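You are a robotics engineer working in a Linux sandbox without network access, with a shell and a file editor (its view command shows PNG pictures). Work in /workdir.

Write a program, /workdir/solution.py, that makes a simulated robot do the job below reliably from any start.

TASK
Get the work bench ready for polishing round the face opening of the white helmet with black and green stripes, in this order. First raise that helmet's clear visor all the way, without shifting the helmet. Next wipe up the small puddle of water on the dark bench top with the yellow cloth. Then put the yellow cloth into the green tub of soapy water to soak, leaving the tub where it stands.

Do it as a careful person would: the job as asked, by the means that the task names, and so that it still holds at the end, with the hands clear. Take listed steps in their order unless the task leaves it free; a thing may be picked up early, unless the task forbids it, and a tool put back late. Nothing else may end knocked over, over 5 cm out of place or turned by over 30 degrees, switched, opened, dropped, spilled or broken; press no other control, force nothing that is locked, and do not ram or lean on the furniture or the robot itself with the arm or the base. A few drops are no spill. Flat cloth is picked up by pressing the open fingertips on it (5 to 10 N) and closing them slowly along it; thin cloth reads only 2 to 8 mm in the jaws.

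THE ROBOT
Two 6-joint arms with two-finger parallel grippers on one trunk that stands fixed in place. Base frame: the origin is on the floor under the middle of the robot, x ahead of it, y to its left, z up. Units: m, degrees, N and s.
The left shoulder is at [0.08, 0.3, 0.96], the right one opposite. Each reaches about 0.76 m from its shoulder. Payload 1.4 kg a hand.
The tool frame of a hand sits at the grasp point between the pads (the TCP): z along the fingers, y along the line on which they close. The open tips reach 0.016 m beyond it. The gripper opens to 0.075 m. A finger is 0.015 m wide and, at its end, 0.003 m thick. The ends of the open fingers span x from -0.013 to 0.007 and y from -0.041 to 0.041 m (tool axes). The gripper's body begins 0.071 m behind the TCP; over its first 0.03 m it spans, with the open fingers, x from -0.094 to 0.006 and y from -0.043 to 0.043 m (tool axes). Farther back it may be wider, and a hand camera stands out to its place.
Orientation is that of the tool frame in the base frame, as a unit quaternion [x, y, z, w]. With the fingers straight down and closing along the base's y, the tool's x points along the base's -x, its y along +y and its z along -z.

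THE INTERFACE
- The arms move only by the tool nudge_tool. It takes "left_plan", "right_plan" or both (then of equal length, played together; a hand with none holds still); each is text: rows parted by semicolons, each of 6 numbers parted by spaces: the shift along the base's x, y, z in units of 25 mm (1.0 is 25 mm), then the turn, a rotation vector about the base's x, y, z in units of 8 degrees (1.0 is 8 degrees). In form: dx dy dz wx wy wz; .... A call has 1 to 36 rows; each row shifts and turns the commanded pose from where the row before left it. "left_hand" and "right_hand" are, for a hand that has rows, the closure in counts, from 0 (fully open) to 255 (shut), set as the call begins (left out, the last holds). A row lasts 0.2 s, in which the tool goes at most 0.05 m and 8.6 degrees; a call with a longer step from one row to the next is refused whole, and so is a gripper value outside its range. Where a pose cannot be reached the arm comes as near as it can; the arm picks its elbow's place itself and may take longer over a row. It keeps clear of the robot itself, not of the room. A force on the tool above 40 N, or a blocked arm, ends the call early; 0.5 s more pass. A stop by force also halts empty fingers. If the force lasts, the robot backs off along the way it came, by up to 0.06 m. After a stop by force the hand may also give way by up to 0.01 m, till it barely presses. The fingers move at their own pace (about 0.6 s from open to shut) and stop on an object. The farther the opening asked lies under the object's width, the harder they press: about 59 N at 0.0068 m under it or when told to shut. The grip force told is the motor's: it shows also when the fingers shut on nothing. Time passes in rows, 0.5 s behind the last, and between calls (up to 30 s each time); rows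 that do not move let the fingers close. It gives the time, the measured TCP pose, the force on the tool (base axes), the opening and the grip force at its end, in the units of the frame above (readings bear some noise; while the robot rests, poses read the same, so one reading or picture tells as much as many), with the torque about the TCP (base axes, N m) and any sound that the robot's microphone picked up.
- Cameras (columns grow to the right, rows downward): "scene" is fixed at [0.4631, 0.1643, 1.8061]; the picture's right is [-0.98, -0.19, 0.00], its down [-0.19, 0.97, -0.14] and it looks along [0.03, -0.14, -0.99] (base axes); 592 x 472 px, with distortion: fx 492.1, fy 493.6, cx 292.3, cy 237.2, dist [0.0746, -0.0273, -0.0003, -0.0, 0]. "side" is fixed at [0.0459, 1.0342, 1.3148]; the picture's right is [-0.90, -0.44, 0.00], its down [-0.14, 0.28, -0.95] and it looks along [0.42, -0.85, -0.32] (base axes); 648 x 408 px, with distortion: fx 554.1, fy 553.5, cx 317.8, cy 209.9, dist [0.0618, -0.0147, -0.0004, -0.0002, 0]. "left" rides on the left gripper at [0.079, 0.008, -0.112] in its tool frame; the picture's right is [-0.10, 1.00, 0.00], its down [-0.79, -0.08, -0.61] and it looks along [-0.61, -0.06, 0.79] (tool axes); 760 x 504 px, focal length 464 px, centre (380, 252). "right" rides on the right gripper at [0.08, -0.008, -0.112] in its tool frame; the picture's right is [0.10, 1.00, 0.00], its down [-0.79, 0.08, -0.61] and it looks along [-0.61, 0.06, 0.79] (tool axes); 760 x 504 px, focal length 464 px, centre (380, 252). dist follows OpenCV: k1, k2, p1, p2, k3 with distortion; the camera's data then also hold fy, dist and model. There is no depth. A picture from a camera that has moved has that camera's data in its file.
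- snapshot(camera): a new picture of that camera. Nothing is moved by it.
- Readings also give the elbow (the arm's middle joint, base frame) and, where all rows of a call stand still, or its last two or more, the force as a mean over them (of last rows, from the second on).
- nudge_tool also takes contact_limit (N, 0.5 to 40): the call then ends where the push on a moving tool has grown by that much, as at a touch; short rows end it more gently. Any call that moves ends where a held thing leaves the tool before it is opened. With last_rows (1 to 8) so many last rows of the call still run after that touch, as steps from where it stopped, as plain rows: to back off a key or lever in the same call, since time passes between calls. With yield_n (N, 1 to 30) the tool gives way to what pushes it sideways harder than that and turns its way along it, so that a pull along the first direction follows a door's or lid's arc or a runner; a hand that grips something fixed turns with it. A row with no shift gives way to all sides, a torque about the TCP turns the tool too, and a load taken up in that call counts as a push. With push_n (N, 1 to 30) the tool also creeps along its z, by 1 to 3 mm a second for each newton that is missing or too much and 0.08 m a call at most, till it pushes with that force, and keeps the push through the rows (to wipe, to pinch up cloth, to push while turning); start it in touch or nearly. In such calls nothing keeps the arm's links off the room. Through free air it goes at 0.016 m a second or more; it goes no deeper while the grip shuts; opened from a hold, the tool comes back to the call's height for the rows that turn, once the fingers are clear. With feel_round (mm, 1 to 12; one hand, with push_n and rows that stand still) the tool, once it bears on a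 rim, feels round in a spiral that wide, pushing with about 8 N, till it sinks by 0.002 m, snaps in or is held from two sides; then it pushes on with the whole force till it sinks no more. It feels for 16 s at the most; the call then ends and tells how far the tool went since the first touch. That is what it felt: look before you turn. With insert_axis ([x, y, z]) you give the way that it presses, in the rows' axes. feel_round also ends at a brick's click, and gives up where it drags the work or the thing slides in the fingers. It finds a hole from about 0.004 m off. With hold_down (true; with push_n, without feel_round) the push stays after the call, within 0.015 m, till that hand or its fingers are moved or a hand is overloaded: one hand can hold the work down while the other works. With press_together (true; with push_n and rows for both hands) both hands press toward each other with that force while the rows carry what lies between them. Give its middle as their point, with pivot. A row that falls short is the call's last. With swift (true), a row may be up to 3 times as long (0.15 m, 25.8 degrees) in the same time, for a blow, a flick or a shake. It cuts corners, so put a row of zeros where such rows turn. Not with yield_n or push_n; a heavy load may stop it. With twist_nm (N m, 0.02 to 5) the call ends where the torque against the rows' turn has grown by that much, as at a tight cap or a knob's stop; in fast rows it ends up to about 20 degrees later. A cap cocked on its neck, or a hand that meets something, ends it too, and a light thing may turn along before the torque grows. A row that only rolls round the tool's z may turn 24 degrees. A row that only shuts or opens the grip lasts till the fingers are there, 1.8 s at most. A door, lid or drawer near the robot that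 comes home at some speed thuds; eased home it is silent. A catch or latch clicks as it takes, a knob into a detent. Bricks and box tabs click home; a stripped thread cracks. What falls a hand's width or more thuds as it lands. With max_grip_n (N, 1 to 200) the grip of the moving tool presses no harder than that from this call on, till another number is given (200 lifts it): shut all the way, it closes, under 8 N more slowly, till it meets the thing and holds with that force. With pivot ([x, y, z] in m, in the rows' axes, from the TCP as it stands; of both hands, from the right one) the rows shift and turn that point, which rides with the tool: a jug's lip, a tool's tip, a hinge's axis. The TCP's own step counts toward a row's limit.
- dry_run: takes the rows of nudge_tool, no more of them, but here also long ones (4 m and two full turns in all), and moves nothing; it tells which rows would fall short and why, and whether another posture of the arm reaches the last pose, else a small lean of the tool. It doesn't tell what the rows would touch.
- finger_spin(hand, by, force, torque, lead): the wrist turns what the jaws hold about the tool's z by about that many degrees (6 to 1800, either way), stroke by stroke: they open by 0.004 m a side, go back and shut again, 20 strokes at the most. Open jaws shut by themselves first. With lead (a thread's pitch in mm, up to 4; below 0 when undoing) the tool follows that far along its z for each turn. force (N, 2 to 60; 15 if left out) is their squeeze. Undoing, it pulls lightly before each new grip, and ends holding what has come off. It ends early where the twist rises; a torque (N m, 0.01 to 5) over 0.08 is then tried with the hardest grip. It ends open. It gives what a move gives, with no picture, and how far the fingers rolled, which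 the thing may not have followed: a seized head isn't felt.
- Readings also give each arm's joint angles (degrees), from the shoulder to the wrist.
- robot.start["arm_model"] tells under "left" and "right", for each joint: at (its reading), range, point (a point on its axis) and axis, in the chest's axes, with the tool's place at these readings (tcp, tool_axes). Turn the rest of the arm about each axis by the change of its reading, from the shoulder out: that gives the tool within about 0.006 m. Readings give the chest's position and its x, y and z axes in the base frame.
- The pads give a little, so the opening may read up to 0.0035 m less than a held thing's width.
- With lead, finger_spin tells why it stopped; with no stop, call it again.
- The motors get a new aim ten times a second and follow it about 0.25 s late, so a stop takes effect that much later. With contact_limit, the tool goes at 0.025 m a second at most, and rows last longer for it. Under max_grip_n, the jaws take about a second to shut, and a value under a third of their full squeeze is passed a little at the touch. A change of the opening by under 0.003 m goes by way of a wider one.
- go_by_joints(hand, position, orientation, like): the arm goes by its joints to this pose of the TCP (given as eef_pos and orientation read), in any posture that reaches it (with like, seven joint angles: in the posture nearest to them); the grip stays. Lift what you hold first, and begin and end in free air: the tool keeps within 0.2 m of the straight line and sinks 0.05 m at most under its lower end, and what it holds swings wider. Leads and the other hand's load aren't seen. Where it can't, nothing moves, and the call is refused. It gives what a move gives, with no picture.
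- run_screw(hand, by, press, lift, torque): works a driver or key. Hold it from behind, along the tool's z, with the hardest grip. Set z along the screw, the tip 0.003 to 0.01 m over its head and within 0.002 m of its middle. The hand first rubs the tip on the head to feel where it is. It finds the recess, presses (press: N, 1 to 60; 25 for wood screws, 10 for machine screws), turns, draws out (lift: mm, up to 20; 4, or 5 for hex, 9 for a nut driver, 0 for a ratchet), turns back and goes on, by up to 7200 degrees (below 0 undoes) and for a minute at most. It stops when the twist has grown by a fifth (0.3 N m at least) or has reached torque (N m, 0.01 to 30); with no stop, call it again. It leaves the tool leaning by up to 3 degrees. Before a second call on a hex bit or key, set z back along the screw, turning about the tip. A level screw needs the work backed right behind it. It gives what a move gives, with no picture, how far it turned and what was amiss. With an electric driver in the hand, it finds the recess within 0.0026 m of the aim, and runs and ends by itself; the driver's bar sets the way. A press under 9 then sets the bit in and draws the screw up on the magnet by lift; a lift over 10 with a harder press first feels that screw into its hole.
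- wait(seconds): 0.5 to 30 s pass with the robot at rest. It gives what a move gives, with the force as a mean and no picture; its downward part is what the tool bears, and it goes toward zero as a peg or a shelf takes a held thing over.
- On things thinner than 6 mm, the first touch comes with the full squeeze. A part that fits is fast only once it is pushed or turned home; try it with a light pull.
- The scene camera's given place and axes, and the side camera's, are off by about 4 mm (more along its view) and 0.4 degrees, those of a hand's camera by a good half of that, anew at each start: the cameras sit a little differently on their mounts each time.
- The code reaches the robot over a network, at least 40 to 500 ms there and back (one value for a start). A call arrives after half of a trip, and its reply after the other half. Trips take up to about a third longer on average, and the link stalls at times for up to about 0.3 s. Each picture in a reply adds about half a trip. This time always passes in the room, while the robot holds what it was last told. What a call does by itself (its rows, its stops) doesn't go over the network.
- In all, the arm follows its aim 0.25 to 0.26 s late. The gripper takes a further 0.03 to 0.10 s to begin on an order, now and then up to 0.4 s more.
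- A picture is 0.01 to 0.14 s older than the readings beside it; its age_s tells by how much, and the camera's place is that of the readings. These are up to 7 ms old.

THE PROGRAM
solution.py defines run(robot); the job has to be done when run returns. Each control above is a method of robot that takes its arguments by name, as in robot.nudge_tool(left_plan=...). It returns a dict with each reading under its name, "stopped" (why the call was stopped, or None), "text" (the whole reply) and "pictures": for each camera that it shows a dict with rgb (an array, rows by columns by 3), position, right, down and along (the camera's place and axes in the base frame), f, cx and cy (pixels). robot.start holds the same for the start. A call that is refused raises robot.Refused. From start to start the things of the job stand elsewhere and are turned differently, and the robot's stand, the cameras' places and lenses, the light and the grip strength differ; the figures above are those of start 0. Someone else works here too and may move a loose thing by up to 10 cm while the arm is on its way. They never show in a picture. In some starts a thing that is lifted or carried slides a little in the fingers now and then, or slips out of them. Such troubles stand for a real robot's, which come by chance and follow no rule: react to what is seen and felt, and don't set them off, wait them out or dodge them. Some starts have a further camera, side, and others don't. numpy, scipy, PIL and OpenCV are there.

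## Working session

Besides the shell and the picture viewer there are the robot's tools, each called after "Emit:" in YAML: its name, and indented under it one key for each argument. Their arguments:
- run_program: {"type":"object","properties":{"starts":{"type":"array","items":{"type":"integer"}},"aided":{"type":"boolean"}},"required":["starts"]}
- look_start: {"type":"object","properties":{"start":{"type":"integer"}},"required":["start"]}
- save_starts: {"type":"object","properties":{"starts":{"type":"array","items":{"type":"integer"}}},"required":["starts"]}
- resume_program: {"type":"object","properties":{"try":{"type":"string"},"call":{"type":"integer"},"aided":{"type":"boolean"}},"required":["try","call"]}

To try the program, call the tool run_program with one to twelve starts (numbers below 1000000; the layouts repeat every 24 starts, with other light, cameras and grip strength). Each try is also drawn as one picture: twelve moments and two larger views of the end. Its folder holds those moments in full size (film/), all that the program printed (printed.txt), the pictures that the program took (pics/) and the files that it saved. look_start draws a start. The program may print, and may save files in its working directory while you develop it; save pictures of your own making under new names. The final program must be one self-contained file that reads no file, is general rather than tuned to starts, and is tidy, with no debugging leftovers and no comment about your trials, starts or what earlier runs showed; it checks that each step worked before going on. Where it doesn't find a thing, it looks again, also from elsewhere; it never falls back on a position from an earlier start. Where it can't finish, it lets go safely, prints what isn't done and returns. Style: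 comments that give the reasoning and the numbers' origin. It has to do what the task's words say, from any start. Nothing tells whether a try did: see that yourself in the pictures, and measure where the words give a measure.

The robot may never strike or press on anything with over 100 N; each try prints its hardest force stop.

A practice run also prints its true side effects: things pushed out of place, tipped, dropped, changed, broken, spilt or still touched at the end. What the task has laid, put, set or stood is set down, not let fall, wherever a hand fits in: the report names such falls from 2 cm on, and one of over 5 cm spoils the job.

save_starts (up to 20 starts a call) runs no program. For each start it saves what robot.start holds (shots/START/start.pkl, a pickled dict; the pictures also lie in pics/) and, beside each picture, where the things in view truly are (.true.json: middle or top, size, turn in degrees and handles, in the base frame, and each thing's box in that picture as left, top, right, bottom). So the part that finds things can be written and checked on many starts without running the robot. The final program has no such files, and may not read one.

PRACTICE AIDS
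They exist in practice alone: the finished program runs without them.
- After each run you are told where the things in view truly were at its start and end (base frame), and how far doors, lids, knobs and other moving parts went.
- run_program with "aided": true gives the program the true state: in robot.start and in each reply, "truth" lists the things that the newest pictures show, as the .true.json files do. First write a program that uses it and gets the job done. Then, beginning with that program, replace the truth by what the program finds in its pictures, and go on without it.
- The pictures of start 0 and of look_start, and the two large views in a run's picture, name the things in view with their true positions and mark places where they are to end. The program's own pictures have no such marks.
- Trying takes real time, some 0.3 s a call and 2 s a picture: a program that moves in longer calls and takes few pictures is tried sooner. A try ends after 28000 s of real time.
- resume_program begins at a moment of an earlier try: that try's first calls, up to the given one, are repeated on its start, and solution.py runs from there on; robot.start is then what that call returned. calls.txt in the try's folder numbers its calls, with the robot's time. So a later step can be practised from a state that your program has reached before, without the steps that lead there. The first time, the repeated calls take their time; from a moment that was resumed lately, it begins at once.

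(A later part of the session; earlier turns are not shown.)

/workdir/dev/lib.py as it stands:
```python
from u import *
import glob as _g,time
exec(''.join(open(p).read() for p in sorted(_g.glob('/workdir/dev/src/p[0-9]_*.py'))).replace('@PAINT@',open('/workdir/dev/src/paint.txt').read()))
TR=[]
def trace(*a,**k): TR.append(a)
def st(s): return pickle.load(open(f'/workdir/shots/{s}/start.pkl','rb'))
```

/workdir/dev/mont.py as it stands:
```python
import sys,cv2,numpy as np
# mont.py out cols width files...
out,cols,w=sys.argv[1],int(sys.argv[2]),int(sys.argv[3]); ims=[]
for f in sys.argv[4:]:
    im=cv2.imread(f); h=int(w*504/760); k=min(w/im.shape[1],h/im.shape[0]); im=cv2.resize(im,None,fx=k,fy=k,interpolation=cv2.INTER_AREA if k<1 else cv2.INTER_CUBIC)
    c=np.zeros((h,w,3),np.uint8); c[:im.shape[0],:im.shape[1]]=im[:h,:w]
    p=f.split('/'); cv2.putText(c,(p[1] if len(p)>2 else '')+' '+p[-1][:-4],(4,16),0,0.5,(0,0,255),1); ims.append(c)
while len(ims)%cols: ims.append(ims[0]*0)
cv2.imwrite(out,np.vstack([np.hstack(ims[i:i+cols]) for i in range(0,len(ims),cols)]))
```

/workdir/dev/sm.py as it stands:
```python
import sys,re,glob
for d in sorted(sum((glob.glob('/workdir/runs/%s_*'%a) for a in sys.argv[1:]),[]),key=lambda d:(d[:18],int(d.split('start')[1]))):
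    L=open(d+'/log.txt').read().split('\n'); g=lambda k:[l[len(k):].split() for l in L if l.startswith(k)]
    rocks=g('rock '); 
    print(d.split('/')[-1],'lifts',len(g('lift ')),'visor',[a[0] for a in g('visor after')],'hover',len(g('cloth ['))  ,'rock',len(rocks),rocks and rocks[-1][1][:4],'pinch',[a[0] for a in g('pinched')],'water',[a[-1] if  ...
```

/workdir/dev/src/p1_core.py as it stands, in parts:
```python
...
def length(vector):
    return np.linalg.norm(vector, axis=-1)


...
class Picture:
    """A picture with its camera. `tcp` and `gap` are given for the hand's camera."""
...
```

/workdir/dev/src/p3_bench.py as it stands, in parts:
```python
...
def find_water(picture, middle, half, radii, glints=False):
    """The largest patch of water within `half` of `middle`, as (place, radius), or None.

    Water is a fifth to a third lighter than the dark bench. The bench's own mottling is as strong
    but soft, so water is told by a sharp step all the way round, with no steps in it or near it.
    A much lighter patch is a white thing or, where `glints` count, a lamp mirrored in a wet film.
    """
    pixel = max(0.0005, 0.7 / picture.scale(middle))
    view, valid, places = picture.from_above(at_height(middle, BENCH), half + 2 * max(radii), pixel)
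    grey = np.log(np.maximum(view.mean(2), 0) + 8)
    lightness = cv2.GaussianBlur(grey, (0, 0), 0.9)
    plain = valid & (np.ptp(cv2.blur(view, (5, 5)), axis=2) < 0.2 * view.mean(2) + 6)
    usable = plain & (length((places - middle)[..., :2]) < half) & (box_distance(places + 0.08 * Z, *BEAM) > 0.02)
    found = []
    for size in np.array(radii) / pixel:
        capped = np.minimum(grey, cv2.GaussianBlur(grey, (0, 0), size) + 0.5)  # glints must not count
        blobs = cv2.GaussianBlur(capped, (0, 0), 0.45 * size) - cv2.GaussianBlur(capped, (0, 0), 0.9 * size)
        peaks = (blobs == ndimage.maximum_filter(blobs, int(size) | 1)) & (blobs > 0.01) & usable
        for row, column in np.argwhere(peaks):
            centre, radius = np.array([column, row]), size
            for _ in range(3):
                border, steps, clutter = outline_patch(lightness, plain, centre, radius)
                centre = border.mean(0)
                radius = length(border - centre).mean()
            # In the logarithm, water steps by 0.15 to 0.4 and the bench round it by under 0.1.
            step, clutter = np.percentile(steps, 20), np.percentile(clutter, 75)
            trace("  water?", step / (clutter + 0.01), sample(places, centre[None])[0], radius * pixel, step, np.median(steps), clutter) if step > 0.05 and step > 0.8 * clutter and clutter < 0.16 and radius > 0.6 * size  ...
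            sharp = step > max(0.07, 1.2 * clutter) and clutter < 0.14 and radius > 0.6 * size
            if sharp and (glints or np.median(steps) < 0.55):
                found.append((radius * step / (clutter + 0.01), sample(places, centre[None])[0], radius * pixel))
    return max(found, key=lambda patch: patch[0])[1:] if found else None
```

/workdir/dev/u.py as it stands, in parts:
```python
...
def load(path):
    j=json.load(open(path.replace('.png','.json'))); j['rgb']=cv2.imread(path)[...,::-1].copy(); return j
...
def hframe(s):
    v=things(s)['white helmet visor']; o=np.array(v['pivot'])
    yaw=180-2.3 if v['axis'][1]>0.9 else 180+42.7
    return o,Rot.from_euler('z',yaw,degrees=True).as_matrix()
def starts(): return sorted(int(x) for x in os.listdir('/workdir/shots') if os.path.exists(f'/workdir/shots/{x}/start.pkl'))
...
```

Emit:
run_program:
  starts: [24,25,27,34,37,42]
  aided: true

```text
start 24: the program ran to its end; ended at 188 s after 102 calls; force stops 0; side effects: none; picture: runs/020_start24/film.png
truly, at the start (base frame, m): white helmet visor middle [0.794, 0.165, 0.887], turned to 19.8 degrees (shut 0.0, open 75.0); yellow polishing cloth middle [0.513, 0.293, 0.753]; green tub middle [0.475, -0.095, 0.814], turned -67.0 degrees; grey helmet visor middle [0.638, 0.543, 0.86], turned to -0.0 degrees (shut 0.0, open 75.0); orange applicator sponge middle [0.662, 0.108, 0.762]; paper cup middle [0.747, 0.349, 0.781], turned -68.0 degrees; grey buffing cloth middle [0.717, -0.154, 0.759]; black and yellow helmet middle [0.478, -0.409, 0.483], turned 180.0 degrees; matt black helmet middle [0.67, -0.627, 0.764], turned 0.0 degrees; grey helmet middle [0.638, 0.629, 0.879], turned 0.0 degrees; black and yellow helmet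 visor middle [0.478, -0.315, 0.453], turned to -0.0 degrees (shut 0.0, open 75.0)
truly, at the end (base frame, m): white helmet visor middle [0.849, 0.162, 0.971], turned to 74.8 degrees (shut 0.0, open 75.0); yellow polishing cloth middle [0.472, -0.11, 0.782]; green tub middle [0.475, -0.095, 0.814], turned -67.0 degrees; grey helmet visor middle [0.638, 0.543, 0.86], turned to -0.0 degrees (shut 0.0, open 75.0); grey helmet middle [0.638, 0.629, 0.879], turned 0.0 degrees
truly, parts that move: white helmet visor turns from 0 (shut) to 75 (open) degrees: 19.8 at the start, 19.8 to 74.8 on the way, 74.8 at the end; grey helmet visor turns from 0 (shut) to 75 (open) degrees: -0 at the start, -0 to -0 on the way, -0 at the end; black and yellow helmet visor turns from 0 (shut) to 75 (open) degrees: -0 at the start, -0 to -0 on the way, -0 at the end; white helmet left vent slider slides from 0 (shut) to 9 (open) mm: 0 at the start, 0 to 0 on the way, 0 at the end
All done.

start 25: the program ran to its end; ended at 176 s after 97 calls; force stops 0; side effects: none; picture: runs/020_start25/film.png
truly, at the start (base frame, m): white helmet visor middle [0.48, 0.642, 0.887], turned to 19.8 degrees (shut 0.0, open 75.0); yellow polishing cloth middle [0.191, 0.535, 0.753]; green tub middle [0.305, 0.107, 0.814], turned 94.0 degrees; paper cup middle [0.317, 0.74, 0.781], turned -23.0 degrees; grey helmet visor middle [0.103, 0.8, 0.86], turned to -0.0 degrees (shut 0.0, open 75.0); tissue scrap middle [0.305, 0.789, 0.754]; orange applicator sponge middle [0.427, 0.509, 0.762]; grey helmet middle [0.042, 0.86, 0.879], turned 45.0 degrees; grey work mat middle [0.508, 0.731, 0.751]; red helmet chin strap middle [0.211, 0.962, 0.761]; white helmet middle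 [0.56, 0.716, 0.881], turned -47.0 degrees; white helmet right vent slider middle [0.554, 0.792, 0.996], slid to -0.0 (shut 0.0, open 0.009); red helmet visor middle [0.268, 1.044, 0.935], turned to 39.6 degrees (shut 0.0, open 75.0)
truly, at the end (base frame, m): white helmet visor middle [0.521, 0.68, 0.971], turned to 75.0 degrees (shut 0.0, open 75.0); yellow polishing cloth middle [0.298, 0.113, 0.777]; green tub middle [0.305, 0.107, 0.814], turned 94.0 degrees; orange applicator sponge middle [0.427, 0.509, 0.762]; paper cup middle [0.317, 0.74, 0.781], turned -23.0 degrees; grey buffing cloth middle [0.651, 0.363, 0.759]; yellow glue pack middle [0.724, 0.451, 0.881], turned -43.0 degrees; white helmet middle [0.56, 0.716, 0.881], turned -48.0 degrees; white helmet left vent slider middle [0.635, 0.703, 0.996], slid to -0.0 (shut 0.0, open 0.009); cork sanding block middle [0.685, 0.501, 0.772], turned -42.0 degrees; grey work mat middle [0.508, 0.731, 0.751]; cotton swab middle [0.697, 0.496, 0.789], turned -47.0 degrees
truly, parts that move: white helmet visor turns from 0 (shut) to 75 (open) degrees: 19.8 at the start, 19.8 to 75 on the way, 75 at the end; grey helmet visor turns from 0 (shut) to 75 (open) degrees: -0 at the start, -0 to -0 on the way, -0 at the end; white helmet right vent slider slides from 0 (shut) to 9 (open) mm: -0 at the start, -0 to -0 on the way, -0 at the end; red helmet visor turns from 0 (shut) to 75 (open) degrees: 39.6 at the start, 39.6 to 39.6 on the way, 39.6 at the end; white helmet left vent slider slides from 0 (shut) to 9 (open) mm: -0 at the start, -0 to -0 on the way, -0 at the end; spray button slides from 0 (shut) to 5 (open) mm: -0 at the start, -0 to -0 on the way, -0 at the end
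All done.

start 27: the program ran to its end; ended at 205 s after 110 calls; force stops 0; side effects: none; picture: runs/020_start27/film.png
truly, at the start (base frame, m): white helmet visor middle [0.794, 0.115, 0.887], turned to 19.8 degrees (shut 0.0, open 75.0); yellow polishing cloth middle [0.513, 0.243, 0.753]; green tub middle [0.439, -0.077, 0.814], turned -173.0 degrees; grey helmet visor middle [0.638, 0.493, 0.86], turned to -0.0 degrees (shut 0.0, open 75.0); grey buffing cloth middle [0.717, -0.204, 0.759]; chin strap ring middle [0.701, 0.445, 0.755], turned -90.0 degrees; paper cup middle [0.747, 0.299, 0.781], turned -68.0 degrees; orange applicator sponge middle [0.662, 0.058, 0.762]; grey helmet middle [0.638, 0.579, 0.879], turned 0.0 degrees; black and yellow helmet middle [0.478, -0.459, 0.483], turned 180.0 degrees; yellow glue pack middle [0.831, -0.192, 0.881], turned -88.0 degrees; black and yellow helmet visor middle [0.478, -0.365, 0.453], turned to -0.0 degrees (shut 0.0, open 75.0)
truly, at the end (base frame, m): white helmet visor middle [0.848, 0.112, 0.971], turned to 74.6 degrees (shut 0.0, open 75.0); yellow polishing cloth middle [0.439, -0.07, 0.771]; green tub middle [0.439, -0.077, 0.814], turned -173.0 degrees; grey helmet visor middle [0.638, 0.493, 0.86], turned to -0.0 degrees (shut 0.0, open 75.0); grey helmet middle [0.638, 0.579, 0.879], turned 0.0 degrees
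truly, parts that move: white helmet visor turns from 0 (shut) to 75 (open) degrees: 19.8 at the start, 19.8 to 74.6 on the way, 74.6 at the end; grey helmet visor turns from 0 (shut) to 75 (open) degrees: -0 at the start, -0 to -0 on the way, -0 at the end; black and yellow helmet visor turns from 0 (shut) to 75 (open) degrees: -0 at the start, -0 to -0 on the way, -0 at the end; white helmet left vent slider slides from 0 (shut) to 9 (open) mm: -0 at the start, -0 to -0 on the way, 0 at the end; spray button slides from 0 (shut) to 5 (open) mm: -0 at the start, -0 to -0 on the way, -0 at the end
All done.

start 34: the program ran to its end; ended at 204 s after 113 calls; force stops 0; side effects: none; picture: runs/020_start34/film.png
truly, at the start (base frame, m): white helmet visor middle [0.744, 0.115, 0.887], turned to 19.8 degrees (shut 0.0, open 75.0); yellow polishing cloth middle [0.463, 0.243, 0.753]; green tub middle [0.422, -0.054, 0.814], turned -73.0 degrees; grey helmet visor middle [0.588, 0.493, 0.86], turned to -0.0 degrees (shut 0.0, open 75.0); grey buffing cloth middle [0.667, -0.204, 0.759]; paper cup middle [0.697, 0.299, 0.781], turned -68.0 degrees; chin strap ring middle [0.651, 0.445, 0.755], turned -90.0 degrees; orange applicator sponge middle [0.612, 0.058, 0.762]; grey helmet middle [0.588, 0.579, 0.879], turned 0.0 degrees; yellow glue pack middle [0.781, -0.192, 0.881], turned -88.0 degrees; grey helmet right vent slider middle [0.534, 0.681, 0.957], slid to -0.0 (shut 0.0, open 0.009); yellow oil bottle cap middle [0.809, -0.244, 0.883], turned -90.0 degrees; yellow oil bottle middle [0.809, -0.243, 0.821], turned -90.0 degrees; black and yellow helmet middle [0.428, -0.459, 0.483], turned 180.0 degrees; cotton swab middle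 [0.793, -0.142, 0.789], turned -92.0 degrees; black and yellow helmet visor middle [0.428, -0.365, 0.453], turned to -0.0 degrees (shut 0.0, open 75.0)
truly, at the end (base frame, m): white helmet visor middle [0.8, 0.112, 0.971], turned to 75.0 degrees (shut 0.0, open 75.0); yellow polishing cloth middle [0.441, -0.054, 0.774]; green tub middle [0.422, -0.054, 0.814], turned -73.0 degrees; grey helmet visor middle [0.588, 0.493, 0.86], turned to -0.0 degrees (shut 0.0, open 75.0); grey helmet middle [0.588, 0.579, 0.879], turned 0.0 degrees; grey helmet right vent slider middle [0.534, 0.681, 0.957], slid to -0.0 (shut 0.0, open 0.009); chin strap ring middle [0.651, 0.445, 0.755], turned -90.0 degrees; grey helmet left vent slider middle [0.642, 0.681, 0.957], slid to -0.0 (shut 0.0, open 0.009)
truly, parts that move: white helmet visor turns from 0 (shut) to 75 (open) degrees: 19.8 at the start, 19.8 to 75 on the way, 75 at the end; grey helmet visor turns from 0 (shut) to 75 (open) degrees: -0 at the start, -0 to -0 on the way, -0 at the end; grey helmet right vent slider slides from 0 (shut) to 9 (open) mm: -0 at the start, -0 to -0 on the way, -0 at the end; black and yellow helmet visor turns from 0 (shut) to 75 (open) degrees: -0 at the start, -0 to -0 on the way, -0 at the end; white helmet right vent slider slides from 0 (shut) to 9 (open) mm: -0 at the start, -0 to -0 on the way, 0 at the end; white helmet left vent slider slides from 0 (shut) to 9 (open) mm: -0 at the start, -0 to -0 on the way, -0 at the end; spray button slides from 0 (shut) to 5 (open) mm: -0 at the start, -0 to -0 on the way, -0 at the end; grey helmet left vent slider slides from 0 (shut) to 9 (open) mm: -0 at the start, -0 to -0 on the way, -0 at the end
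All done.

start 37: the program ran to its end; ended at 216 s after 113 calls; force stops 0; side effects: none; picture: runs/020_start37/film.png
truly, at the start (base frame, m): white helmet visor middle [0.551, 0.642, 0.887], turned to 19.8 degrees (shut 0.0, open 75.0); yellow polishing cloth middle [0.262, 0.535, 0.753]; green tub middle [0.443, 0.054, 0.814], turned 125.0 degrees; grey helmet visor middle [0.173, 0.8, 0.86], turned to -0.0 degrees (shut 0.0, open 75.0); chin strap ring middle [0.252, 0.811, 0.755], turned -45.0 degrees; paper cup middle [0.388, 0.74, 0.781], turned -23.0 degrees; grey helmet middle [0.113, 0.86, 0.879], turned 45.0 degrees; orange applicator sponge middle [0.498, 0.509, 0.762]; red helmet chin strap middle [0.282, 0.962, 0.761]; grey work mat middle [0.578, 0.731, 0.751]
truly, at the end (base frame, m): white helmet visor middle [0.592, 0.68, 0.971], turned to 75.0 degrees (shut 0.0, open 75.0); yellow polishing cloth middle [0.456, 0.058, 0.773]; green tub middle [0.443, 0.054, 0.814], turned 125.0 degrees; orange applicator sponge middle [0.498, 0.509, 0.762]; paper cup middle [0.388, 0.74, 0.781], turned -23.0 degrees; grey helmet visor middle [0.173, 0.8, 0.86], turned to -0.0 degrees (shut 0.0, open 75.0)
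truly, parts that move: white helmet visor turns from 0 (shut) to 75 (open) degrees: 19.8 at the start, 19.8 to 75 on the way, 75 at the end; grey helmet visor turns from 0 (shut) to 75 (open) degrees: -0 at the start, -0 to -0 on the way, -0 at the end; spray button slides from 0 (shut) to 5 (open) mm: -0 at the start, -0 to -0 on the way, -0 at the end; white helmet left vent slider slides from 0 (shut) to 9 (open) mm: -0 at the start, -0 to -0 on the way, 0 at the end; white helmet right vent slider slides from 0 (shut) to 9 (open) mm: 0 at the start, 0 to 0 on the way, 0 at the end; black and yellow helmet visor turns from 0 (shut) to 75 (open) degrees: -0 at the start, -0 to -0 on the way, -0 at the end
All done.

start 42: the program ran to its end; ended at 164 s after 95 calls; force stops 0; side effects: none; picture: runs/020_start42/film.png
truly, at the start (base frame, m): white helmet visor middle [0.515, 0.678, 0.887], turned to 19.8 degrees (shut 0.0, open 75.0); yellow polishing cloth middle [0.227, 0.57, 0.753]; green tub middle [0.448, 0.25, 0.814], turned 82.0 degrees; grey helmet visor middle [0.138, 0.835, 0.86], turned to -0.0 degrees (shut 0.0, open 75.0); paper cup middle [0.353, 0.775, 0.781], turned -23.0 degrees; tissue scrap middle [0.341, 0.824, 0.754]; orange applicator sponge middle [0.462, 0.544, 0.762]; grey helmet middle [0.077, 0.896, 0.879], turned 45.0 degrees; grey work mat middle [0.543, 0.766, 0.751]; red helmet chin strap middle [0.247, 0.997, 0.761]; white helmet middle [0.596, 0.751, 0.881], turned -47.0 degrees
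truly, at the end (base frame, m): white helmet visor middle [0.556, 0.715, 0.971], turned to 75.0 degrees (shut 0.0, open 75.0); yellow polishing cloth middle [0.457, 0.254, 0.774]; green tub middle [0.448, 0.25, 0.814], turned 82.0 degrees; orange applicator sponge middle [0.462, 0.544, 0.762]; paper cup middle [0.353, 0.775, 0.781], turned -23.0 degrees
truly, parts that move: white helmet visor turns from 0 (shut) to 75 (open) degrees: 19.8 at the start, 19.8 to 75 on the way, 75 at the end; grey helmet visor turns from 0 (shut) to 75 (open) degrees: -0 at the start, -0 to -0 on the way, -0 at the end; white helmet right vent slider slides from 0 (shut) to 9 (open) mm: -0 at the start, -0 to -0 on the way, -0 at the end; spray button slides from 0 (shut) to 5 (open) mm: -0 at the start, -0 to -0 on the way, -0 at the end; white helmet left vent slider slides from 0 (shut) to 9 (open) mm: 0 at the start, 0 to 0 on the way, -0 at the end; black and yellow helmet visor turns from 0 (shut) to 75 (open) degrees: -0 at the start, -0 to -0 on the way, -0 at the end
All done.
```

```bash
cd /workdir/dev; python sm.py 020; python insp.py 020; grep -E '!!!|SHORT' mock.txt; wc -l mock.txt
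```

```text
020_start24 lifts 15 visor ['76.3'] hover 1 rock 3 0.80 pinch ['0.0033'] water ['0.0262', '-'] tub ['0.76', '0.77', '0.46', '0.36', '0.76', '0.81'] stray [['0', '283'], ['0', '246']]
020_start25 lifts 15 visor ['75.7'] hover 1 rock 3 -3.5 pinch ['0.0032'] water ['0.0254', '-'] tub ['0.93', '0.93', '0.75', '0.62', '0.93', '0.86'] stray []
020_start27 lifts 14 visor ['76.1'] hover 1 rock 4 2.13 pinch ['0.0031'] water ['0.0251', '0.0041', '-'] tub ['0.83', '0.83', '0.76', '0.67', '0.84', '0.48'] stray []
020_start34 lifts 15 visor ['76.3'] hover 1 rock 2 -2.7 pinch ['0.0031'] water ['0.0265', '0.0083', '-'] tub ['0.87', '0.87', '0.79', '0.71', '0.87', '0.45'] stray []
020_start37 lifts 15 visor ['75.9'] hover 1 rock 3 -3.9 pinch ['0.0036'] water ['-', '0.0028', '0.0023', '-'] tub ['0.87', '0.87', '0.69', '0.67', '0.86', '0.98'] stray []
020_start42 lifts 14 visor ['75.9'] hover 1 rock 3 -4.2 pinch ['0.0033'] water ['0.0044', '-'] tub ['0.88', '0.90', '0.72', '0.65', '0.88', '0.91'] stray []
40 mock.txt
```

View /workdir/dev/z.png

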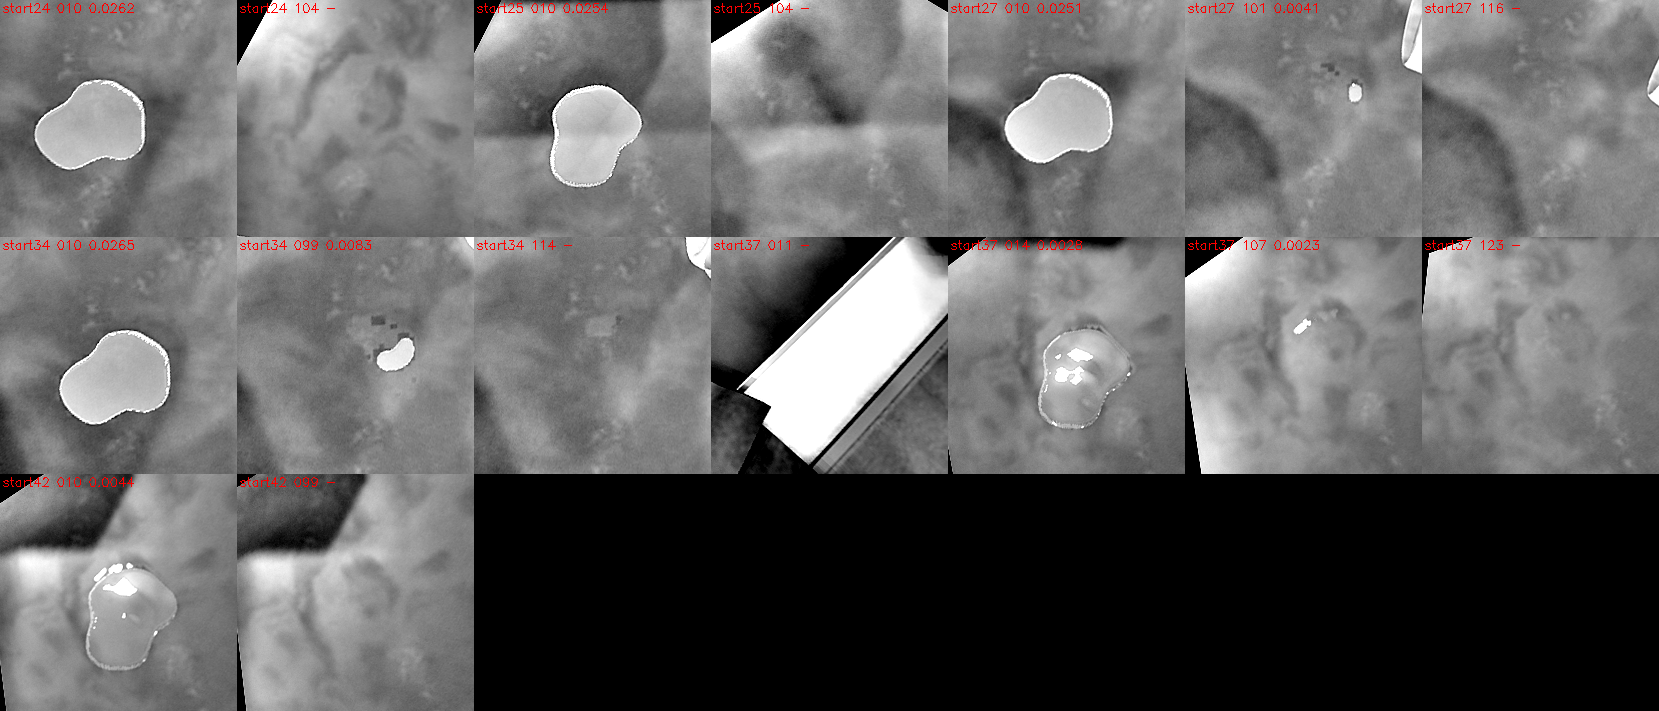

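```bash
cd /workdir/runs/020_start34; grep -nE "^(water \[|survey|pressed|pinched)" log.txt; grep -n "pinched" -A28 moves.txt | cut -c1-150; sed -n 58,70p calls.txt
```

```text
21:water [0.3799 0.0926 0.75  ] [0.393  0.0907 0.75  ] 0.0265
22:survey [  0.8518   0.1043   0.8705 178.1573   0.       0.       0.    ] [ 0.425 -0.06   0.878] [0.4635 0.2347 0.758 ] [0.3864 0.0917 0.75  ] 0.0265
106:pressed [0.4753 0.2402 0.7683]
109:pinched 0.0031
114:pressed [0.3869 0.0837 0.774 ]
117:pressed [0.3889 0.0836 0.7736]
127:water [0.3864 0.0917 0.75  ] [0.3874 0.1135 0.75  ] 0.0083
130:pressed [0.3929 0.1157 0.7727]
136:water [0.3864 0.0917 0.75  ]
143:pinched 0.0031
144-picture scene [0.4661 0.2418 0.8647] [('white', 75.0), ('yello', [0.464, 0.241, 0.84]), ('green', [0.422, -0.054, 0.814])]
145-tub 0.8723 [ 0.425 -0.06   0.878] 18
146-roomiest 0.0325 0.0132 [ 14.5961  33.0928 120.7548  14.6982  68.7646  44.2179]
147-travel [0.3864 0.0917 0.85  ] 0
148-    l t 76.7 [0.388 0.096 0.851] err [1. 4. 1.] [0.5 0.  1.1] gap 0.0031   
149-    l t 78.2 [0.391 0.094 0.801] err [ 4.  3. 11.] [ 0.2 -1.3  0.9] gap 0.0031   
150-    l t 79.1 [0.384 0.094 0.788] err [-2.  2. -3.] [0.1 0.6 0.2] gap 0.0031   
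151-    l t 81.3 [0.386 0.086 0.774] err [ -1.  -6. -16.] [-0.3  0.3 -0.2] gap 0.0031  {'push_n': 3} 
152-    l t 82.6 [0.387 0.084 0.774] err [  0.  -8. -16.] [-0.7  0.4 -0.2] gap 0.0031  {'push_n': 3} 
153-pressed [0.3869 0.0837 0.774 ]
154-    l t 90.5 [0.418 0.046 0.774] err [ 32. -46. -16.] [-3.6  1.3 -1.2] gap 0.0031  {'push_n': 3} 
155-    l t 98.3 [0.4   0.053 0.773] err [ 14. -38. -17.] [-3.8  1.5 -1.4] gap 0.0031  {'push_n': 3} 
156-    l t 99.2 [0.398 0.056 0.774] err [ 12. -35. -16.] [-5.8 -1.5 -1.2] gap 0.0031  {'push_n': 3} 
157-    l t 100.5 [0.386 0.074 0.786] err [ -0. -17. -39.] [-0.9  1.2 -0.5] gap 0.0031   
158-    l t 102.0 [0.382 0.077 0.862] err [-4.  3. -3.] [ 0.4  0.6 -0. ] gap 0.0031   
159-roomiest 0.0325 0.012 [ 14.5961  33.0928 120.7548  14.6982  68.7646  44.2179]
160-travel [0.3864 0.0917 0.85  ] 0
161-    l t 104.0 [0.386 0.092 0.851] err [-0.  0.  1.] [0.6 0.1 0.2] gap 0.0031   
162-    l t 105.4 [0.387 0.091 0.797] err [ 1. -1.  7.] [ 0.2 -0.7  0.1] gap 0.0031   
163-    l t 107.7 [0.387 0.088 0.777] err [  1.  -4. -13.] [ 0.5 -0.5 -0. ] gap 0.0031  {'push_n': 3} 
164-    l t 109.0 [0.388 0.085 0.774] err [  2.  -7. -16.] [ 0.2 -0.5  0.1] gap 0.0031  {'push_n': 3} 
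165-    l t 110.2 [0.389 0.084 0.774] err [  2.  -8. -16.] [ 0.1 -0.5  0.2] gap 0.0031  {'push_n': 3} 
166-pressed [0.3889 0.0836 0.7736]
167-    l t 118.1 [0.424 0.046 0.774] err [ 37. -46. -16.] [-2.7 -0.4 -0.7] gap 0.0031  {'push_n': 3} 
168-    l t 126.0 [0.406 0.053 0.773] err [ 20. -39. -17.] [-3.  -0.  -0.8] gap 0.0031  {'push_n': 3} 
169-    l t 126.8 [0.403 0.056 0.774] err [ 17. -35. -16.] [-4.8 -2.8 -0.6] gap 0.0031  {'push_n': 3} 
170-    l t 128.1 [0.39  0.074 0.785] err [  4. -18. -40.] [ 0.  -0.2  0.1] gap 0.0031   
171-    l t 129.6 [0.387 0.078 0.861] err [-3.  4. -4.] [ 0.5  0.6 -0.1] gap 0.0031   
58 71.7 s nudge_tool
59 73.2 s nudge_tool
60 73.3 s snapshot
61 76.7 s nudge_tool
62 78.2 s nudge_tool
63 79.1 s nudge_tool
64 81.3 s nudge_tool
65 82.6 s nudge_tool
66 90.5 s nudge_tool
67 98.3 s nudge_tool
68 99.2 s nudge_tool
69 100.5 s nudge_tool
70 102.0 s nudge_tool
```

```bash
cd /workdir/runs/020_start37; grep -nE "water|survey" log.txt | head -40 | cut -c1-120; ls pics | head -24 | tr '\n' ' '; cat /workdir/dev/t15.py; cd /workdir/dev; python mont.py z.png 3 600 ../runs/020_start37/pics/008_scene.png ../runs/020_start37/pics/011_left.png ../runs/020_start37/pics/014_left.png
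```

```text
11:  water? 0.7355 [0.2544 0.2647 0.75  ] 0.0227 0.051 0.0955 0.0593
12:  water? 2.3171 [0.3046 0.3797 0.75  ] 0.0246 0.1394 0.1891 0.0502
13:  water? 0.7213 [0.4608 0.2226 0.75  ] 0.0153 0.0551 0.0763 0.0663
14:  water? 2.1824 [0.5976 0.4482 0.75  ] 0.036 0.3263 0.5492 0.1395
15:  water? 2.1106 [0.6118 0.4357 0.75  ] 0.0306 0.3289 0.6056 0.1458
16:  water? 0.7728 [0.6482 0.3527 0.75  ] 0.0114 0.1266 0.2125 0.1538
17:  water? 3.5065 [0.1966 0.1154 0.75  ] 0.0379 0.307 0.6153 0.0775
18:  water? 2.5749 [0.3089 0.3753 0.75  ] 0.026 0.1604 0.2281 0.0523
19:  water? 2.6936 [0.6028 0.4406 0.75  ] 0.0346 0.3977 0.6193 0.1376
23:water [0.5976 0.4482 0.75  ]
25:  water? 1.1579 [0.2277 0.1134 0.75  ] 0.0127 0.1888 0.4314 0.1531
26:  water? 2.7942 [0.3012 0.3713 0.75  ] 0.0248 0.1891 0.2192 0.0577
27:  water? 2.587 [0.3052 0.3699 0.75  ] 0.0247 0.1819 0.2133 0.0603
28:  water? 2.9721 [0.5999 0.4377 0.75  ] 0.0295 0.4179 0.7677 0.1306
29:  water? 0.8608 [0.6637 0.3726 0.75  ] 0.0119 0.0875 0.109 0.0916
30:  water? 0.7511 [0.6863 0.4306 0.75  ] 0.0151 0.0742 0.1064 0.0887
31:  water? 2.6871 [0.3025 0.3713 0.75  ] 0.0247 0.187 0.2218 0.0596
32:  water? 1.3255 [0.3474 0.6744 0.75  ] 0.0259 0.2047 0.4597 0.1444
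36:  water? 1.4555 [0.3192 0.3588 0.75  ] 0.0028 0.1097 0.1772 0.0654
37:  water? 1.0676 [0.3278 0.3713 0.75  ] 0.0167 0.132 0.1703 0.1137
38:water [0.3012 0.3713 0.75  ] [0.3192 0.3588 0.75  ] 0.0028
39:survey [  0.6341   0.7126   0.8747 222.7252   0.       0.       0.    ] [0.4475 0.055  0.878 ] [0.2646 0.5346 0.758 ]
139:  water? 10.0335 [0.2953 0.3632 0.75  ] 0.0023 0.5978 0.6694 0.0496
140:water [0.3102 0.365  0.75  ] [0.2953 0.3632 0.75  ] 0.0023
147:water [0.3102 0.365  0.75  ]
000_left.json 000_left.png 000_right.json 000_right.png 000_scene.json 000_scene.png 000_side.json 000_side.png 005_scene.json 005_scene.png 006_scene.json 006_scene.png 007_scene.json 007_scene.png 008_scene.json 008_scene.png 011_left.json 011_left.png 012_side.json 012_side.png 014_left.json 014_left.png 017_left.json 017_left.png from lib import *
for s in starts():
    S=st(s); o,R=hframe(s); pd=o+R@[.469,.031,-.126]
    for c in sys.argv[1:]:
        p=Picture(S['pictures'][c]) if c!='left' else Picture(S['pictures'][c],np.array(S['left_eef_pos']),0.075)
        t0=time.time(); TR.clear(); w=find_water(p,np.array([.4,.2,.75]),.5,(.018,.028))
        ok=[a for a in TR if length(a[2]-pd)<.03]; bad=[a for a in TR if length(a[2]-pd)>=.03]
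        f=lambda a:'%.2f %s r%.3f s%.2f m%.2f g%.2f'%(a[1],((a[2]-pd)[:2]*1000).round(),*a[3:])
        print(s,c,'%.1fs'%(time.time()-t0),ok and f(max(ok,key=lambda a:a[1])),'| bad',bad and f(max(bad,key=lambda a:a[1])))
```

View /workdir/dev/z.png

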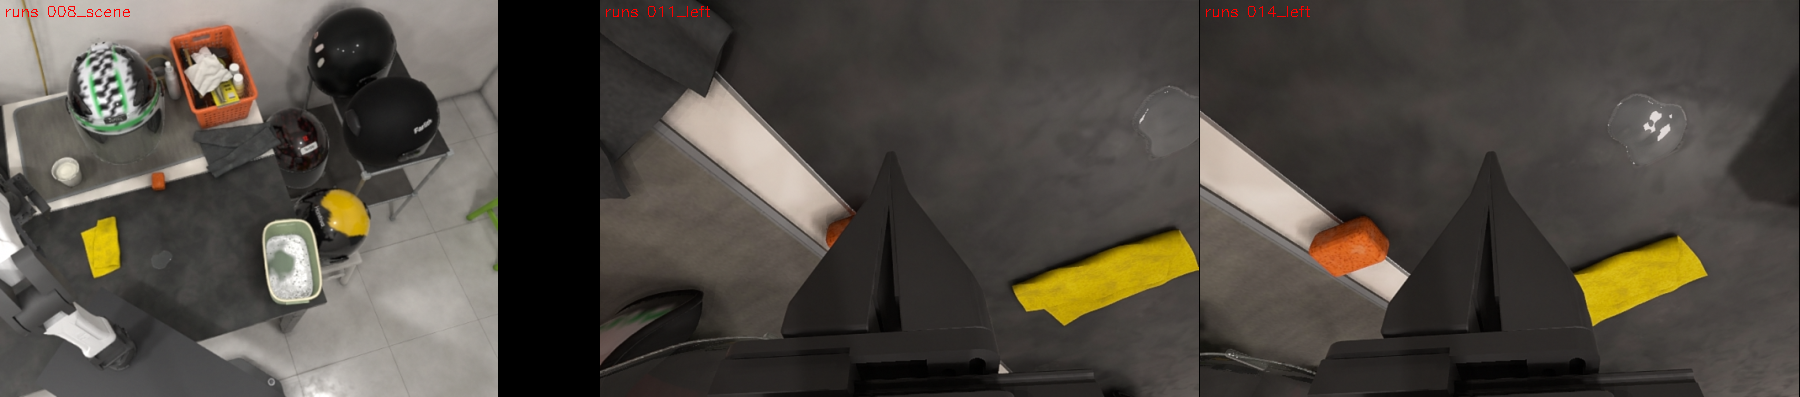

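```bash
cd /workdir/dev; cat > t18.py <<'EOF'
from lib import *
import glob,re,json
from PIL import Image
def pic(f,**k):
    d=json.load(open(f[:-4]+'.json')); d['rgb']=np.array(Image.open(f).convert('RGB')); return Picture(d,**k)
def puddle(s):
    o,R=hframe(s%24); return o+R@[.469,.031,-.126]
def wide(p,s,tag):
    pd=puddle(s); TR.clear(); w=find_water(p,np.array([.33,.3,.75]),.45,(.018,.028))
    ok=[a for a in TR if length(a[2]-pd)<.03]; bad=[a for a in TR if length(a[2]-pd)>=.03 and a[1]>1.1]
    f=lambda a:'%.2f r%.3f s%.2f m%.2f c%.2f'%(a[1],*a[3:])
    print(tag,'OK ' if w and length(w[0]-pd)<.03 else 'BAD',ok and f(max(ok,key=lambda a:a[1])),'| bad',[f(a) for a in sorted(bad,key=lambda a:a[5])[:2]])
if __name__=='__main__':
  if sys.argv[1]=='wide':
    for d in sorted(glob.glob('/workdir/runs/01[1256]_*')+glob.glob('/workdir/runs/02*')):
        fs=sorted(glob.glob(d+'/pics/00[5-9]_scene.png'))
        if fs: wide(pic(fs[-1]),int(d.split('start')[1]),d[14:])
    for s in starts():
        if s>100: wide(Picture(st(s)['pictures']['scene']),s,s)
EOF
python t18.py wide
```

```text
011_start0 OK  2.39 r0.026 s0.16 m0.18 c0.06 | bad ['1.53 r0.013 s0.17 m0.25 c0.10']
011_start1 OK  2.71 r0.026 s0.20 m0.30 c0.06 | bad ['2.74 r0.023 s0.40 m0.63 c0.14', '3.03 r0.031 s0.44 m0.65 c0.13']
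011_start10 OK  2.83 r0.026 s0.21 m0.27 c0.06 | bad []
012_start2 OK  1.87 r0.026 s0.12 m0.19 c0.05 | bad []
012_start3 OK  2.67 r0.026 s0.21 m0.26 c0.07 | bad []
012_start5 OK  2.64 r0.026 s0.15 m0.21 c0.05 | bad []
012_start6 OK  2.82 r0.026 s0.18 m0.26 c0.05 | bad ['4.44 r0.012 s0.61 m0.76 c0.13']
012_start7 OK  2.67 r0.026 s0.20 m0.27 c0.06 | bad []
012_start8 OK  2.92 r0.026 s0.21 m0.25 c0.06 | bad ['1.33 r0.023 s0.20 m0.45 c0.14']
015_start13 OK  2.04 r0.026 s0.13 m0.20 c0.05 | bad ['2.55 r0.032 s0.39 m0.64 c0.14', '2.44 r0.033 s0.39 m0.68 c0.15']
015_start14 OK  1.74 r0.026 s0.13 m0.17 c0.07 | bad []
015_start18 OK  1.45 r0.028 s0.12 m0.15 c0.07 | bad ['1.28 r0.016 s0.16 m0.25 c0.11', '5.37 r0.012 s0.64 m0.72 c0.11']
015_start3 OK  2.62 r0.026 s0.21 m0.28 c0.07 | bad []
015_start6 OK  2.77 r0.026 s0.19 m0.25 c0.06 | bad ['4.63 r0.012 s0.61 m0.76 c0.12']
015_start8 OK  2.96 r0.026 s0.21 m0.24 c0.06 | bad ['1.24 r0.023 s0.20 m0.45 c0.15']
016_start24 OK  1.99 r0.026 s0.12 m0.14 c0.05 | bad []
016_start25 OK  2.56 r0.026 s0.19 m0.30 c0.06 | bad ['1.12 r0.011 s0.18 m0.31 c0.15', '2.62 r0.032 s0.42 m0.66 c0.15']
016_start26 OK  2.99 r0.025 s0.19 m0.23 c0.06 | bad []
016_start27 OK  2.68 r0.026 s0.20 m0.26 c0.06 | bad []
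016_start29 OK  2.28 r0.026 s0.16 m0.22 c0.06 | bad []
016_start30 OK  1.58 r0.025 s0.11 m0.25 c0.06 | bad ['2.09 r0.017 s0.34 m0.72 c0.15']
016_start31 OK  2.31 r0.025 s0.14 m0.22 c0.05 | bad []
016_start32 OK  2.46 r0.026 s0.17 m0.20 c0.06 | bad []
016_start34 OK  2.49 r0.026 s0.18 m0.24 c0.06 | bad []
016_start36 OK  3.17 r0.024 s0.22 m0.28 c0.06 | bad ['1.73 r0.024 s0.28 m0.49 c0.15']
016_start37 OK  2.59 r0.026 s0.16 m0.23 c0.05 | bad ['2.60 r0.035 s0.39 m0.61 c0.14', '3.56 r0.039 s0.31 m0.64 c0.08']
016_start42 OK  1.90 r0.027 s0.15 m0.18 c0.07 | bad ['1.18 r0.015 s0.15 m0.21 c0.11']
020_start24 OK  2.02 r0.025 s0.12 m0.14 c0.05 | bad []
020_start25 OK  2.57 r0.026 s0.19 m0.31 c0.07 | bad ['1.20 r0.012 s0.18 m0.32 c0.14', '2.62 r0.032 s0.42 m0.66 c0.15']
020_start27 OK  2.67 r0.026 s0.20 m0.26 c0.06 | bad []
020_start34 OK  2.41 r0.026 s0.18 m0.24 c0.07 | bad []
020_start37 OK  2.60 r0.026 s0.16 m0.23 c0.05 | bad ['2.21 r0.036 s0.33 m0.56 c0.14', '2.60 r0.035 s0.40 m0.61 c0.14']
020_start42 OK  1.90 r0.027 s0.15 m0.18 c0.07 | bad ['1.19 r0.015 s0.15 m0.21 c0.11']
1001 OK  3.07 r0.026 s0.20 m0.23 c0.05 | bad []
5003 BAD 0.97 r0.032 s0.10 m0.14 c0.10 | bad ['1.51 r0.030 s0.24 m0.48 c0.15']
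77777 OK  2.66 r0.026 s0.19 m0.25 c0.06 | bad ['1.59 r0.021 s0.16 m0.24 c0.09', '1.62 r0.028 s0.18 m0.26 c0.10']
123457 OK  2.66 r0.026 s0.20 m0.26 c0.06 | bad ['1.19 r0.012 s0.18 m0.31 c0.14', '2.63 r0.029 s0.42 m0.73 c0.15']
400010 OK  3.35 r0.026 s0.22 m0.24 c0.06 | bad []
654321 OK  2.12 r0.026 s0.16 m0.23 c0.06 | bad ['1.28 r0.023 s0.21 m0.45 c0.16', '1.35 r0.017 s0.15 m0.69 c0.10']
900001 OK  1.96 r0.025 s0.16 m0.22 c0.07 | bad ['2.83 r0.027 s0.43 m0.78 c0.14']
```

```bash
cd /workdir/dev; cp src/p3_bench.py p3_old.py; python - <<'EOF'
p='src/p3_bench.py'; s=open(p).read()
s=s.replace('''    lightness = cv2.GaussianBlur(grey, (0, 0), 0.9)
''','')
old=s[s.index("        capped = np.minimum(grey"):s.index("        peaks = (blobs ==")]
new='''        # Glints smaller than the patch that is sought lie on it, and are painted over.
        under = cv2.morphologyEx(grey, cv2.MORPH_OPEN, np.ones((int(size) | 1,) * 2, np.uint8))
        shiny = ndimage.binary_dilation(grey > under + 0.5, iterations=3)
        lightness = cv2.GaussianBlur(np.where(shiny, under, grey), (0, 0), 0.9)
        blobs = cv2.GaussianBlur(lightness, (0, 0), 0.45 * size) - cv2.GaussianBlur(lightness, (0, 0), 0.9 * size)
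'''
s=s.replace(old,new).replace("np.median(steps) < 0.55","np.median(steps) < 0.42")
open(p,'w').write(s)
EOF
cat >> t18.py <<'EOF'
  else:
    for d in sorted(glob.glob('/workdir/runs/01[569]_*')+glob.glob('/workdir/runs/02*')):
        L=open(d+'/log.txt').read().split('\n'); files=sorted(glob.glob(d+'/pics/*_left.png'))[1:]; k=-1; out=[]
        for l in L:
            if l.startswith('picture left'): k+=1
            if l.startswith('water ['):
                place=np.array(re.findall(r'\[(.*?)\]',l)[0].split(),float)
                TR.clear(); w=find_water(pic(files[k],tcp=np.zeros(3),gap=0.),place,.06,(0.003, 0.005, 0.008, 0.013, 0.02, 0.028),True)
                out.append('%s>%s'%(l.split()[-1] if l.count('[')>1 else '-', '%.4f'%w[1] if w else '-'))
        print(d[14:],*out)
EOF
python t18.py close; python t18.py wide | cut -c1-110
```

```text
015_start13 0.0245>0.0246 ->0.0097
015_start14 0.0249>0.0244 0.0021>0.0021 ->-
015_start18 0.0172>0.0042 ->0.0096
015_start3 0.0253>0.0242 0.0073>0.0072 ->-
015_start6 0.0207>0.0259 ->-
015_start8 0.0246>0.0238 ->-
016_start24 0.0257>0.0250 ->0.0106
016_start25 0.0255>0.0023 ->-
016_start26 0.0247>0.0243 ->-
016_start27 0.025>0.0244 0.0084>0.0082 ->-
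016_start29 0.0258>- 0.0045>0.0042 ->-
016_start30 0.0219>0.0208 ->-
016_start31 0.025>0.0241 ->-
016_start32 0.0244>0.0234 ->-
016_start34 0.0259>0.0254 0.013>0.0129 0.003>0.0030 ->-
016_start36 0.0247>0.0242 0.0047>0.0047 ->-
016_start37 0.025>0.0247 ->0.0098
016_start42 0.0042>0.0040 ->0.0079
019_start24 ->0.0093 ->0.0094 ->0.0081 ->0.0033 ->0.0021 ->0.0035 ->0.0089 ->- ->- ->0.0032 ->- ->- ->- ->0.0025 ->- ->- ->- ->- ->- ->- ->- ->- ->- ->- ->- ->- ->- ->-
020_start24 0.0262>0.0251 ->-
020_start25 0.0254>0.0246 ->-
020_start27 0.0251>0.0244 0.0041>0.0040 ->-
020_start34 0.0265>0.0253 0.0083>0.0081 ->-
020_start37 ->- 0.0028>0.0036 0.0023>- ->-
020_start42 0.0044>0.0045 ->-
011_start0 OK  2.38 r0.026 s0.16 m0.18 c0.06 | bad ['1.53 r0.013 s0.17 m0.25 c0.10']
011_start1 OK  2.71 r0.026 s0.20 m0.30 c0.06 | bad ['2.65 r0.032 s0.41 m0.69 c0.15']
011_start10 OK  2.84 r0.026 s0.21 m0.27 c0.06 | bad []
012_start2 OK  1.68 r0.026 s0.11 m0.19 c0.05 | bad []
012_start3 OK  2.67 r0.026 s0.21 m0.26 c0.07 | bad []
012_start5 OK  2.79 r0.025 s0.16 m0.18 c0.05 | bad []
012_start6 OK  2.85 r0.026 s0.19 m0.27 c0.06 | bad []
012_start7 OK  2.67 r0.026 s0.20 m0.27 c0.06 | bad []
012_start8 OK  2.90 r0.026 s0.21 m0.24 c0.06 | bad []
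015_start13 OK  2.08 r0.026 s0.13 m0.20 c0.05 | bad ['1.87 r0.029 s0.31 m0.57 c0.16', '1.82 r0.024 s0.23 m0.60
015_start14 OK  1.74 r0.026 s0.13 m0.17 c0.07 | bad []
015_start18 OK  1.28 r0.025 s0.09 m0.13 c0.06 | bad ['1.28 r0.016 s0.16 m0.25 c0.11']
015_start3 OK  2.55 r0.026 s0.21 m0.27 c0.07 | bad []
015_start6 OK  2.80 r0.026 s0.19 m0.27 c0.06 | bad []
015_start8 OK  2.94 r0.026 s0.21 m0.24 c0.06 | bad []
016_start24 OK  1.82 r0.025 s0.12 m0.13 c0.06 | bad []
016_start25 OK  2.56 r0.026 s0.19 m0.30 c0.06 | bad ['1.13 r0.012 s0.15 m0.20 c0.12', '2.43 r0.032 s0.40 m0.69
016_start26 OK  2.99 r0.025 s0.19 m0.23 c0.06 | bad []
016_start27 OK  2.75 r0.026 s0.20 m0.26 c0.06 | bad []
016_start29 OK  2.28 r0.026 s0.16 m0.22 c0.06 | bad []
016_start30 OK  1.58 r0.025 s0.11 m0.25 c0.06 | bad []
016_start31 OK  2.19 r0.026 s0.15 m0.22 c0.06 | bad []
016_start32 OK  2.46 r0.026 s0.17 m0.20 c0.06 | bad []
016_start34 OK  2.49 r0.026 s0.18 m0.24 c0.06 | bad []
016_start36 OK  3.17 r0.024 s0.22 m0.28 c0.06 | bad ['1.58 r0.024 s0.25 m0.49 c0.15']
016_start37 OK  2.57 r0.025 s0.14 m0.19 c0.05 | bad ['3.36 r0.038 s0.30 m0.58 c0.08']
016_start42 OK  1.90 r0.027 s0.15 m0.18 c0.07 | bad ['1.18 r0.015 s0.15 m0.21 c0.11']
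020_start24 OK  1.80 r0.025 s0.11 m0.13 c0.05 | bad []
020_start25 OK  2.57 r0.026 s0.19 m0.31 c0.07 | bad ['2.43 r0.032 s0.40 m0.69 c0.15', '2.94 r0.031 s0.42 m0.72
020_start27 OK  2.79 r0.026 s0.20 m0.26 c0.06 | bad []
020_start34 OK  2.41 r0.026 s0.18 m0.24 c0.07 | bad []
020_start37 OK  2.56 r0.025 s0.14 m0.19 c0.05 | bad ['3.36 r0.038 s0.30 m0.58 c0.08']
020_start42 OK  1.90 r0.027 s0.15 m0.18 c0.07 | bad ['1.19 r0.015 s0.15 m0.21 c0.11', '2.66 r0.031 s0.44 m0.82
1001 OK  2.49 r0.025 s0.16 m0.22 c0.05 | bad []
5003 BAD 0.73 r0.028 s0.08 m0.13 c0.10 | bad ['1.51 r0.030 s0.24 m0.48 c0.15']
77777 OK  2.62 r0.026 s0.19 m0.23 c0.06 | bad ['1.45 r0.020 s0.14 m0.24 c0.09', '1.71 r0.028 s0.19 m0.27 c0.10
123457 OK  2.81 r0.026 s0.20 m0.26 c0.06 | bad []
400010 OK  3.36 r0.025 s0.19 m0.23 c0.05 | bad []
654321 OK  2.12 r0.026 s0.16 m0.23 c0.06 | bad ['1.39 r0.015 s0.14 m0.69 c0.09']
900001 OK  1.96 r0.025 s0.16 m0.22 c0.07 | bad []
```

```bash
cd /workdir/dev; sed 's/np.median(steps) < 0.55/np.median(steps) < 0.42/' p3_old.py > src/p3_bench.py; python t18.py close | cut -c1-100; python mont.py z.png 2 760 ../shots/5003/pics/000_scene.png ../shots/77777/pics/000_scene.png
```

```text
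015_start13 0.0245>0.0245 ->0.0108
015_start14 0.0249>0.0249 0.0021>0.0021 ->-
015_start18 0.0172>0.0180 ->0.0105
015_start3 0.0253>0.0253 0.0073>0.0073 ->-
015_start6 0.0207>0.0207 ->-
015_start8 0.0246>0.0246 ->-
016_start24 0.0257>0.0260 ->0.0106
016_start25 0.0255>0.0255 ->-
016_start26 0.0247>0.0248 ->-
016_start27 0.025>0.0250 0.0084>0.0084 ->-
016_start29 0.0258>0.0258 0.0045>0.0045 ->-
016_start30 0.0219>0.0219 ->-
016_start31 0.025>0.0250 ->-
016_start32 0.0244>0.0244 ->-
016_start34 0.0259>0.0257 0.013>0.0132 0.003>0.0030 ->-
016_start36 0.0247>0.0247 0.0047>0.0047 ->-
016_start37 0.025>0.0250 ->0.0107
016_start42 0.0042>0.0019 ->0.0087
019_start24 ->0.0103 ->0.0105 ->0.0084 ->0.0036 ->0.0021 ->0.0035 ->0.0089 ->- ->- ->0.0032 ->- ->- 
020_start24 0.0262>0.0262 ->-
020_start25 0.0254>0.0255 ->-
020_start27 0.0251>0.0254 0.0041>0.0041 ->-
020_start34 0.0265>0.0265 0.0083>0.0083 ->-
020_start37 ->- 0.0028>0.0167 0.0023>0.0023 ->-
020_start42 0.0044>0.0044 ->-
```

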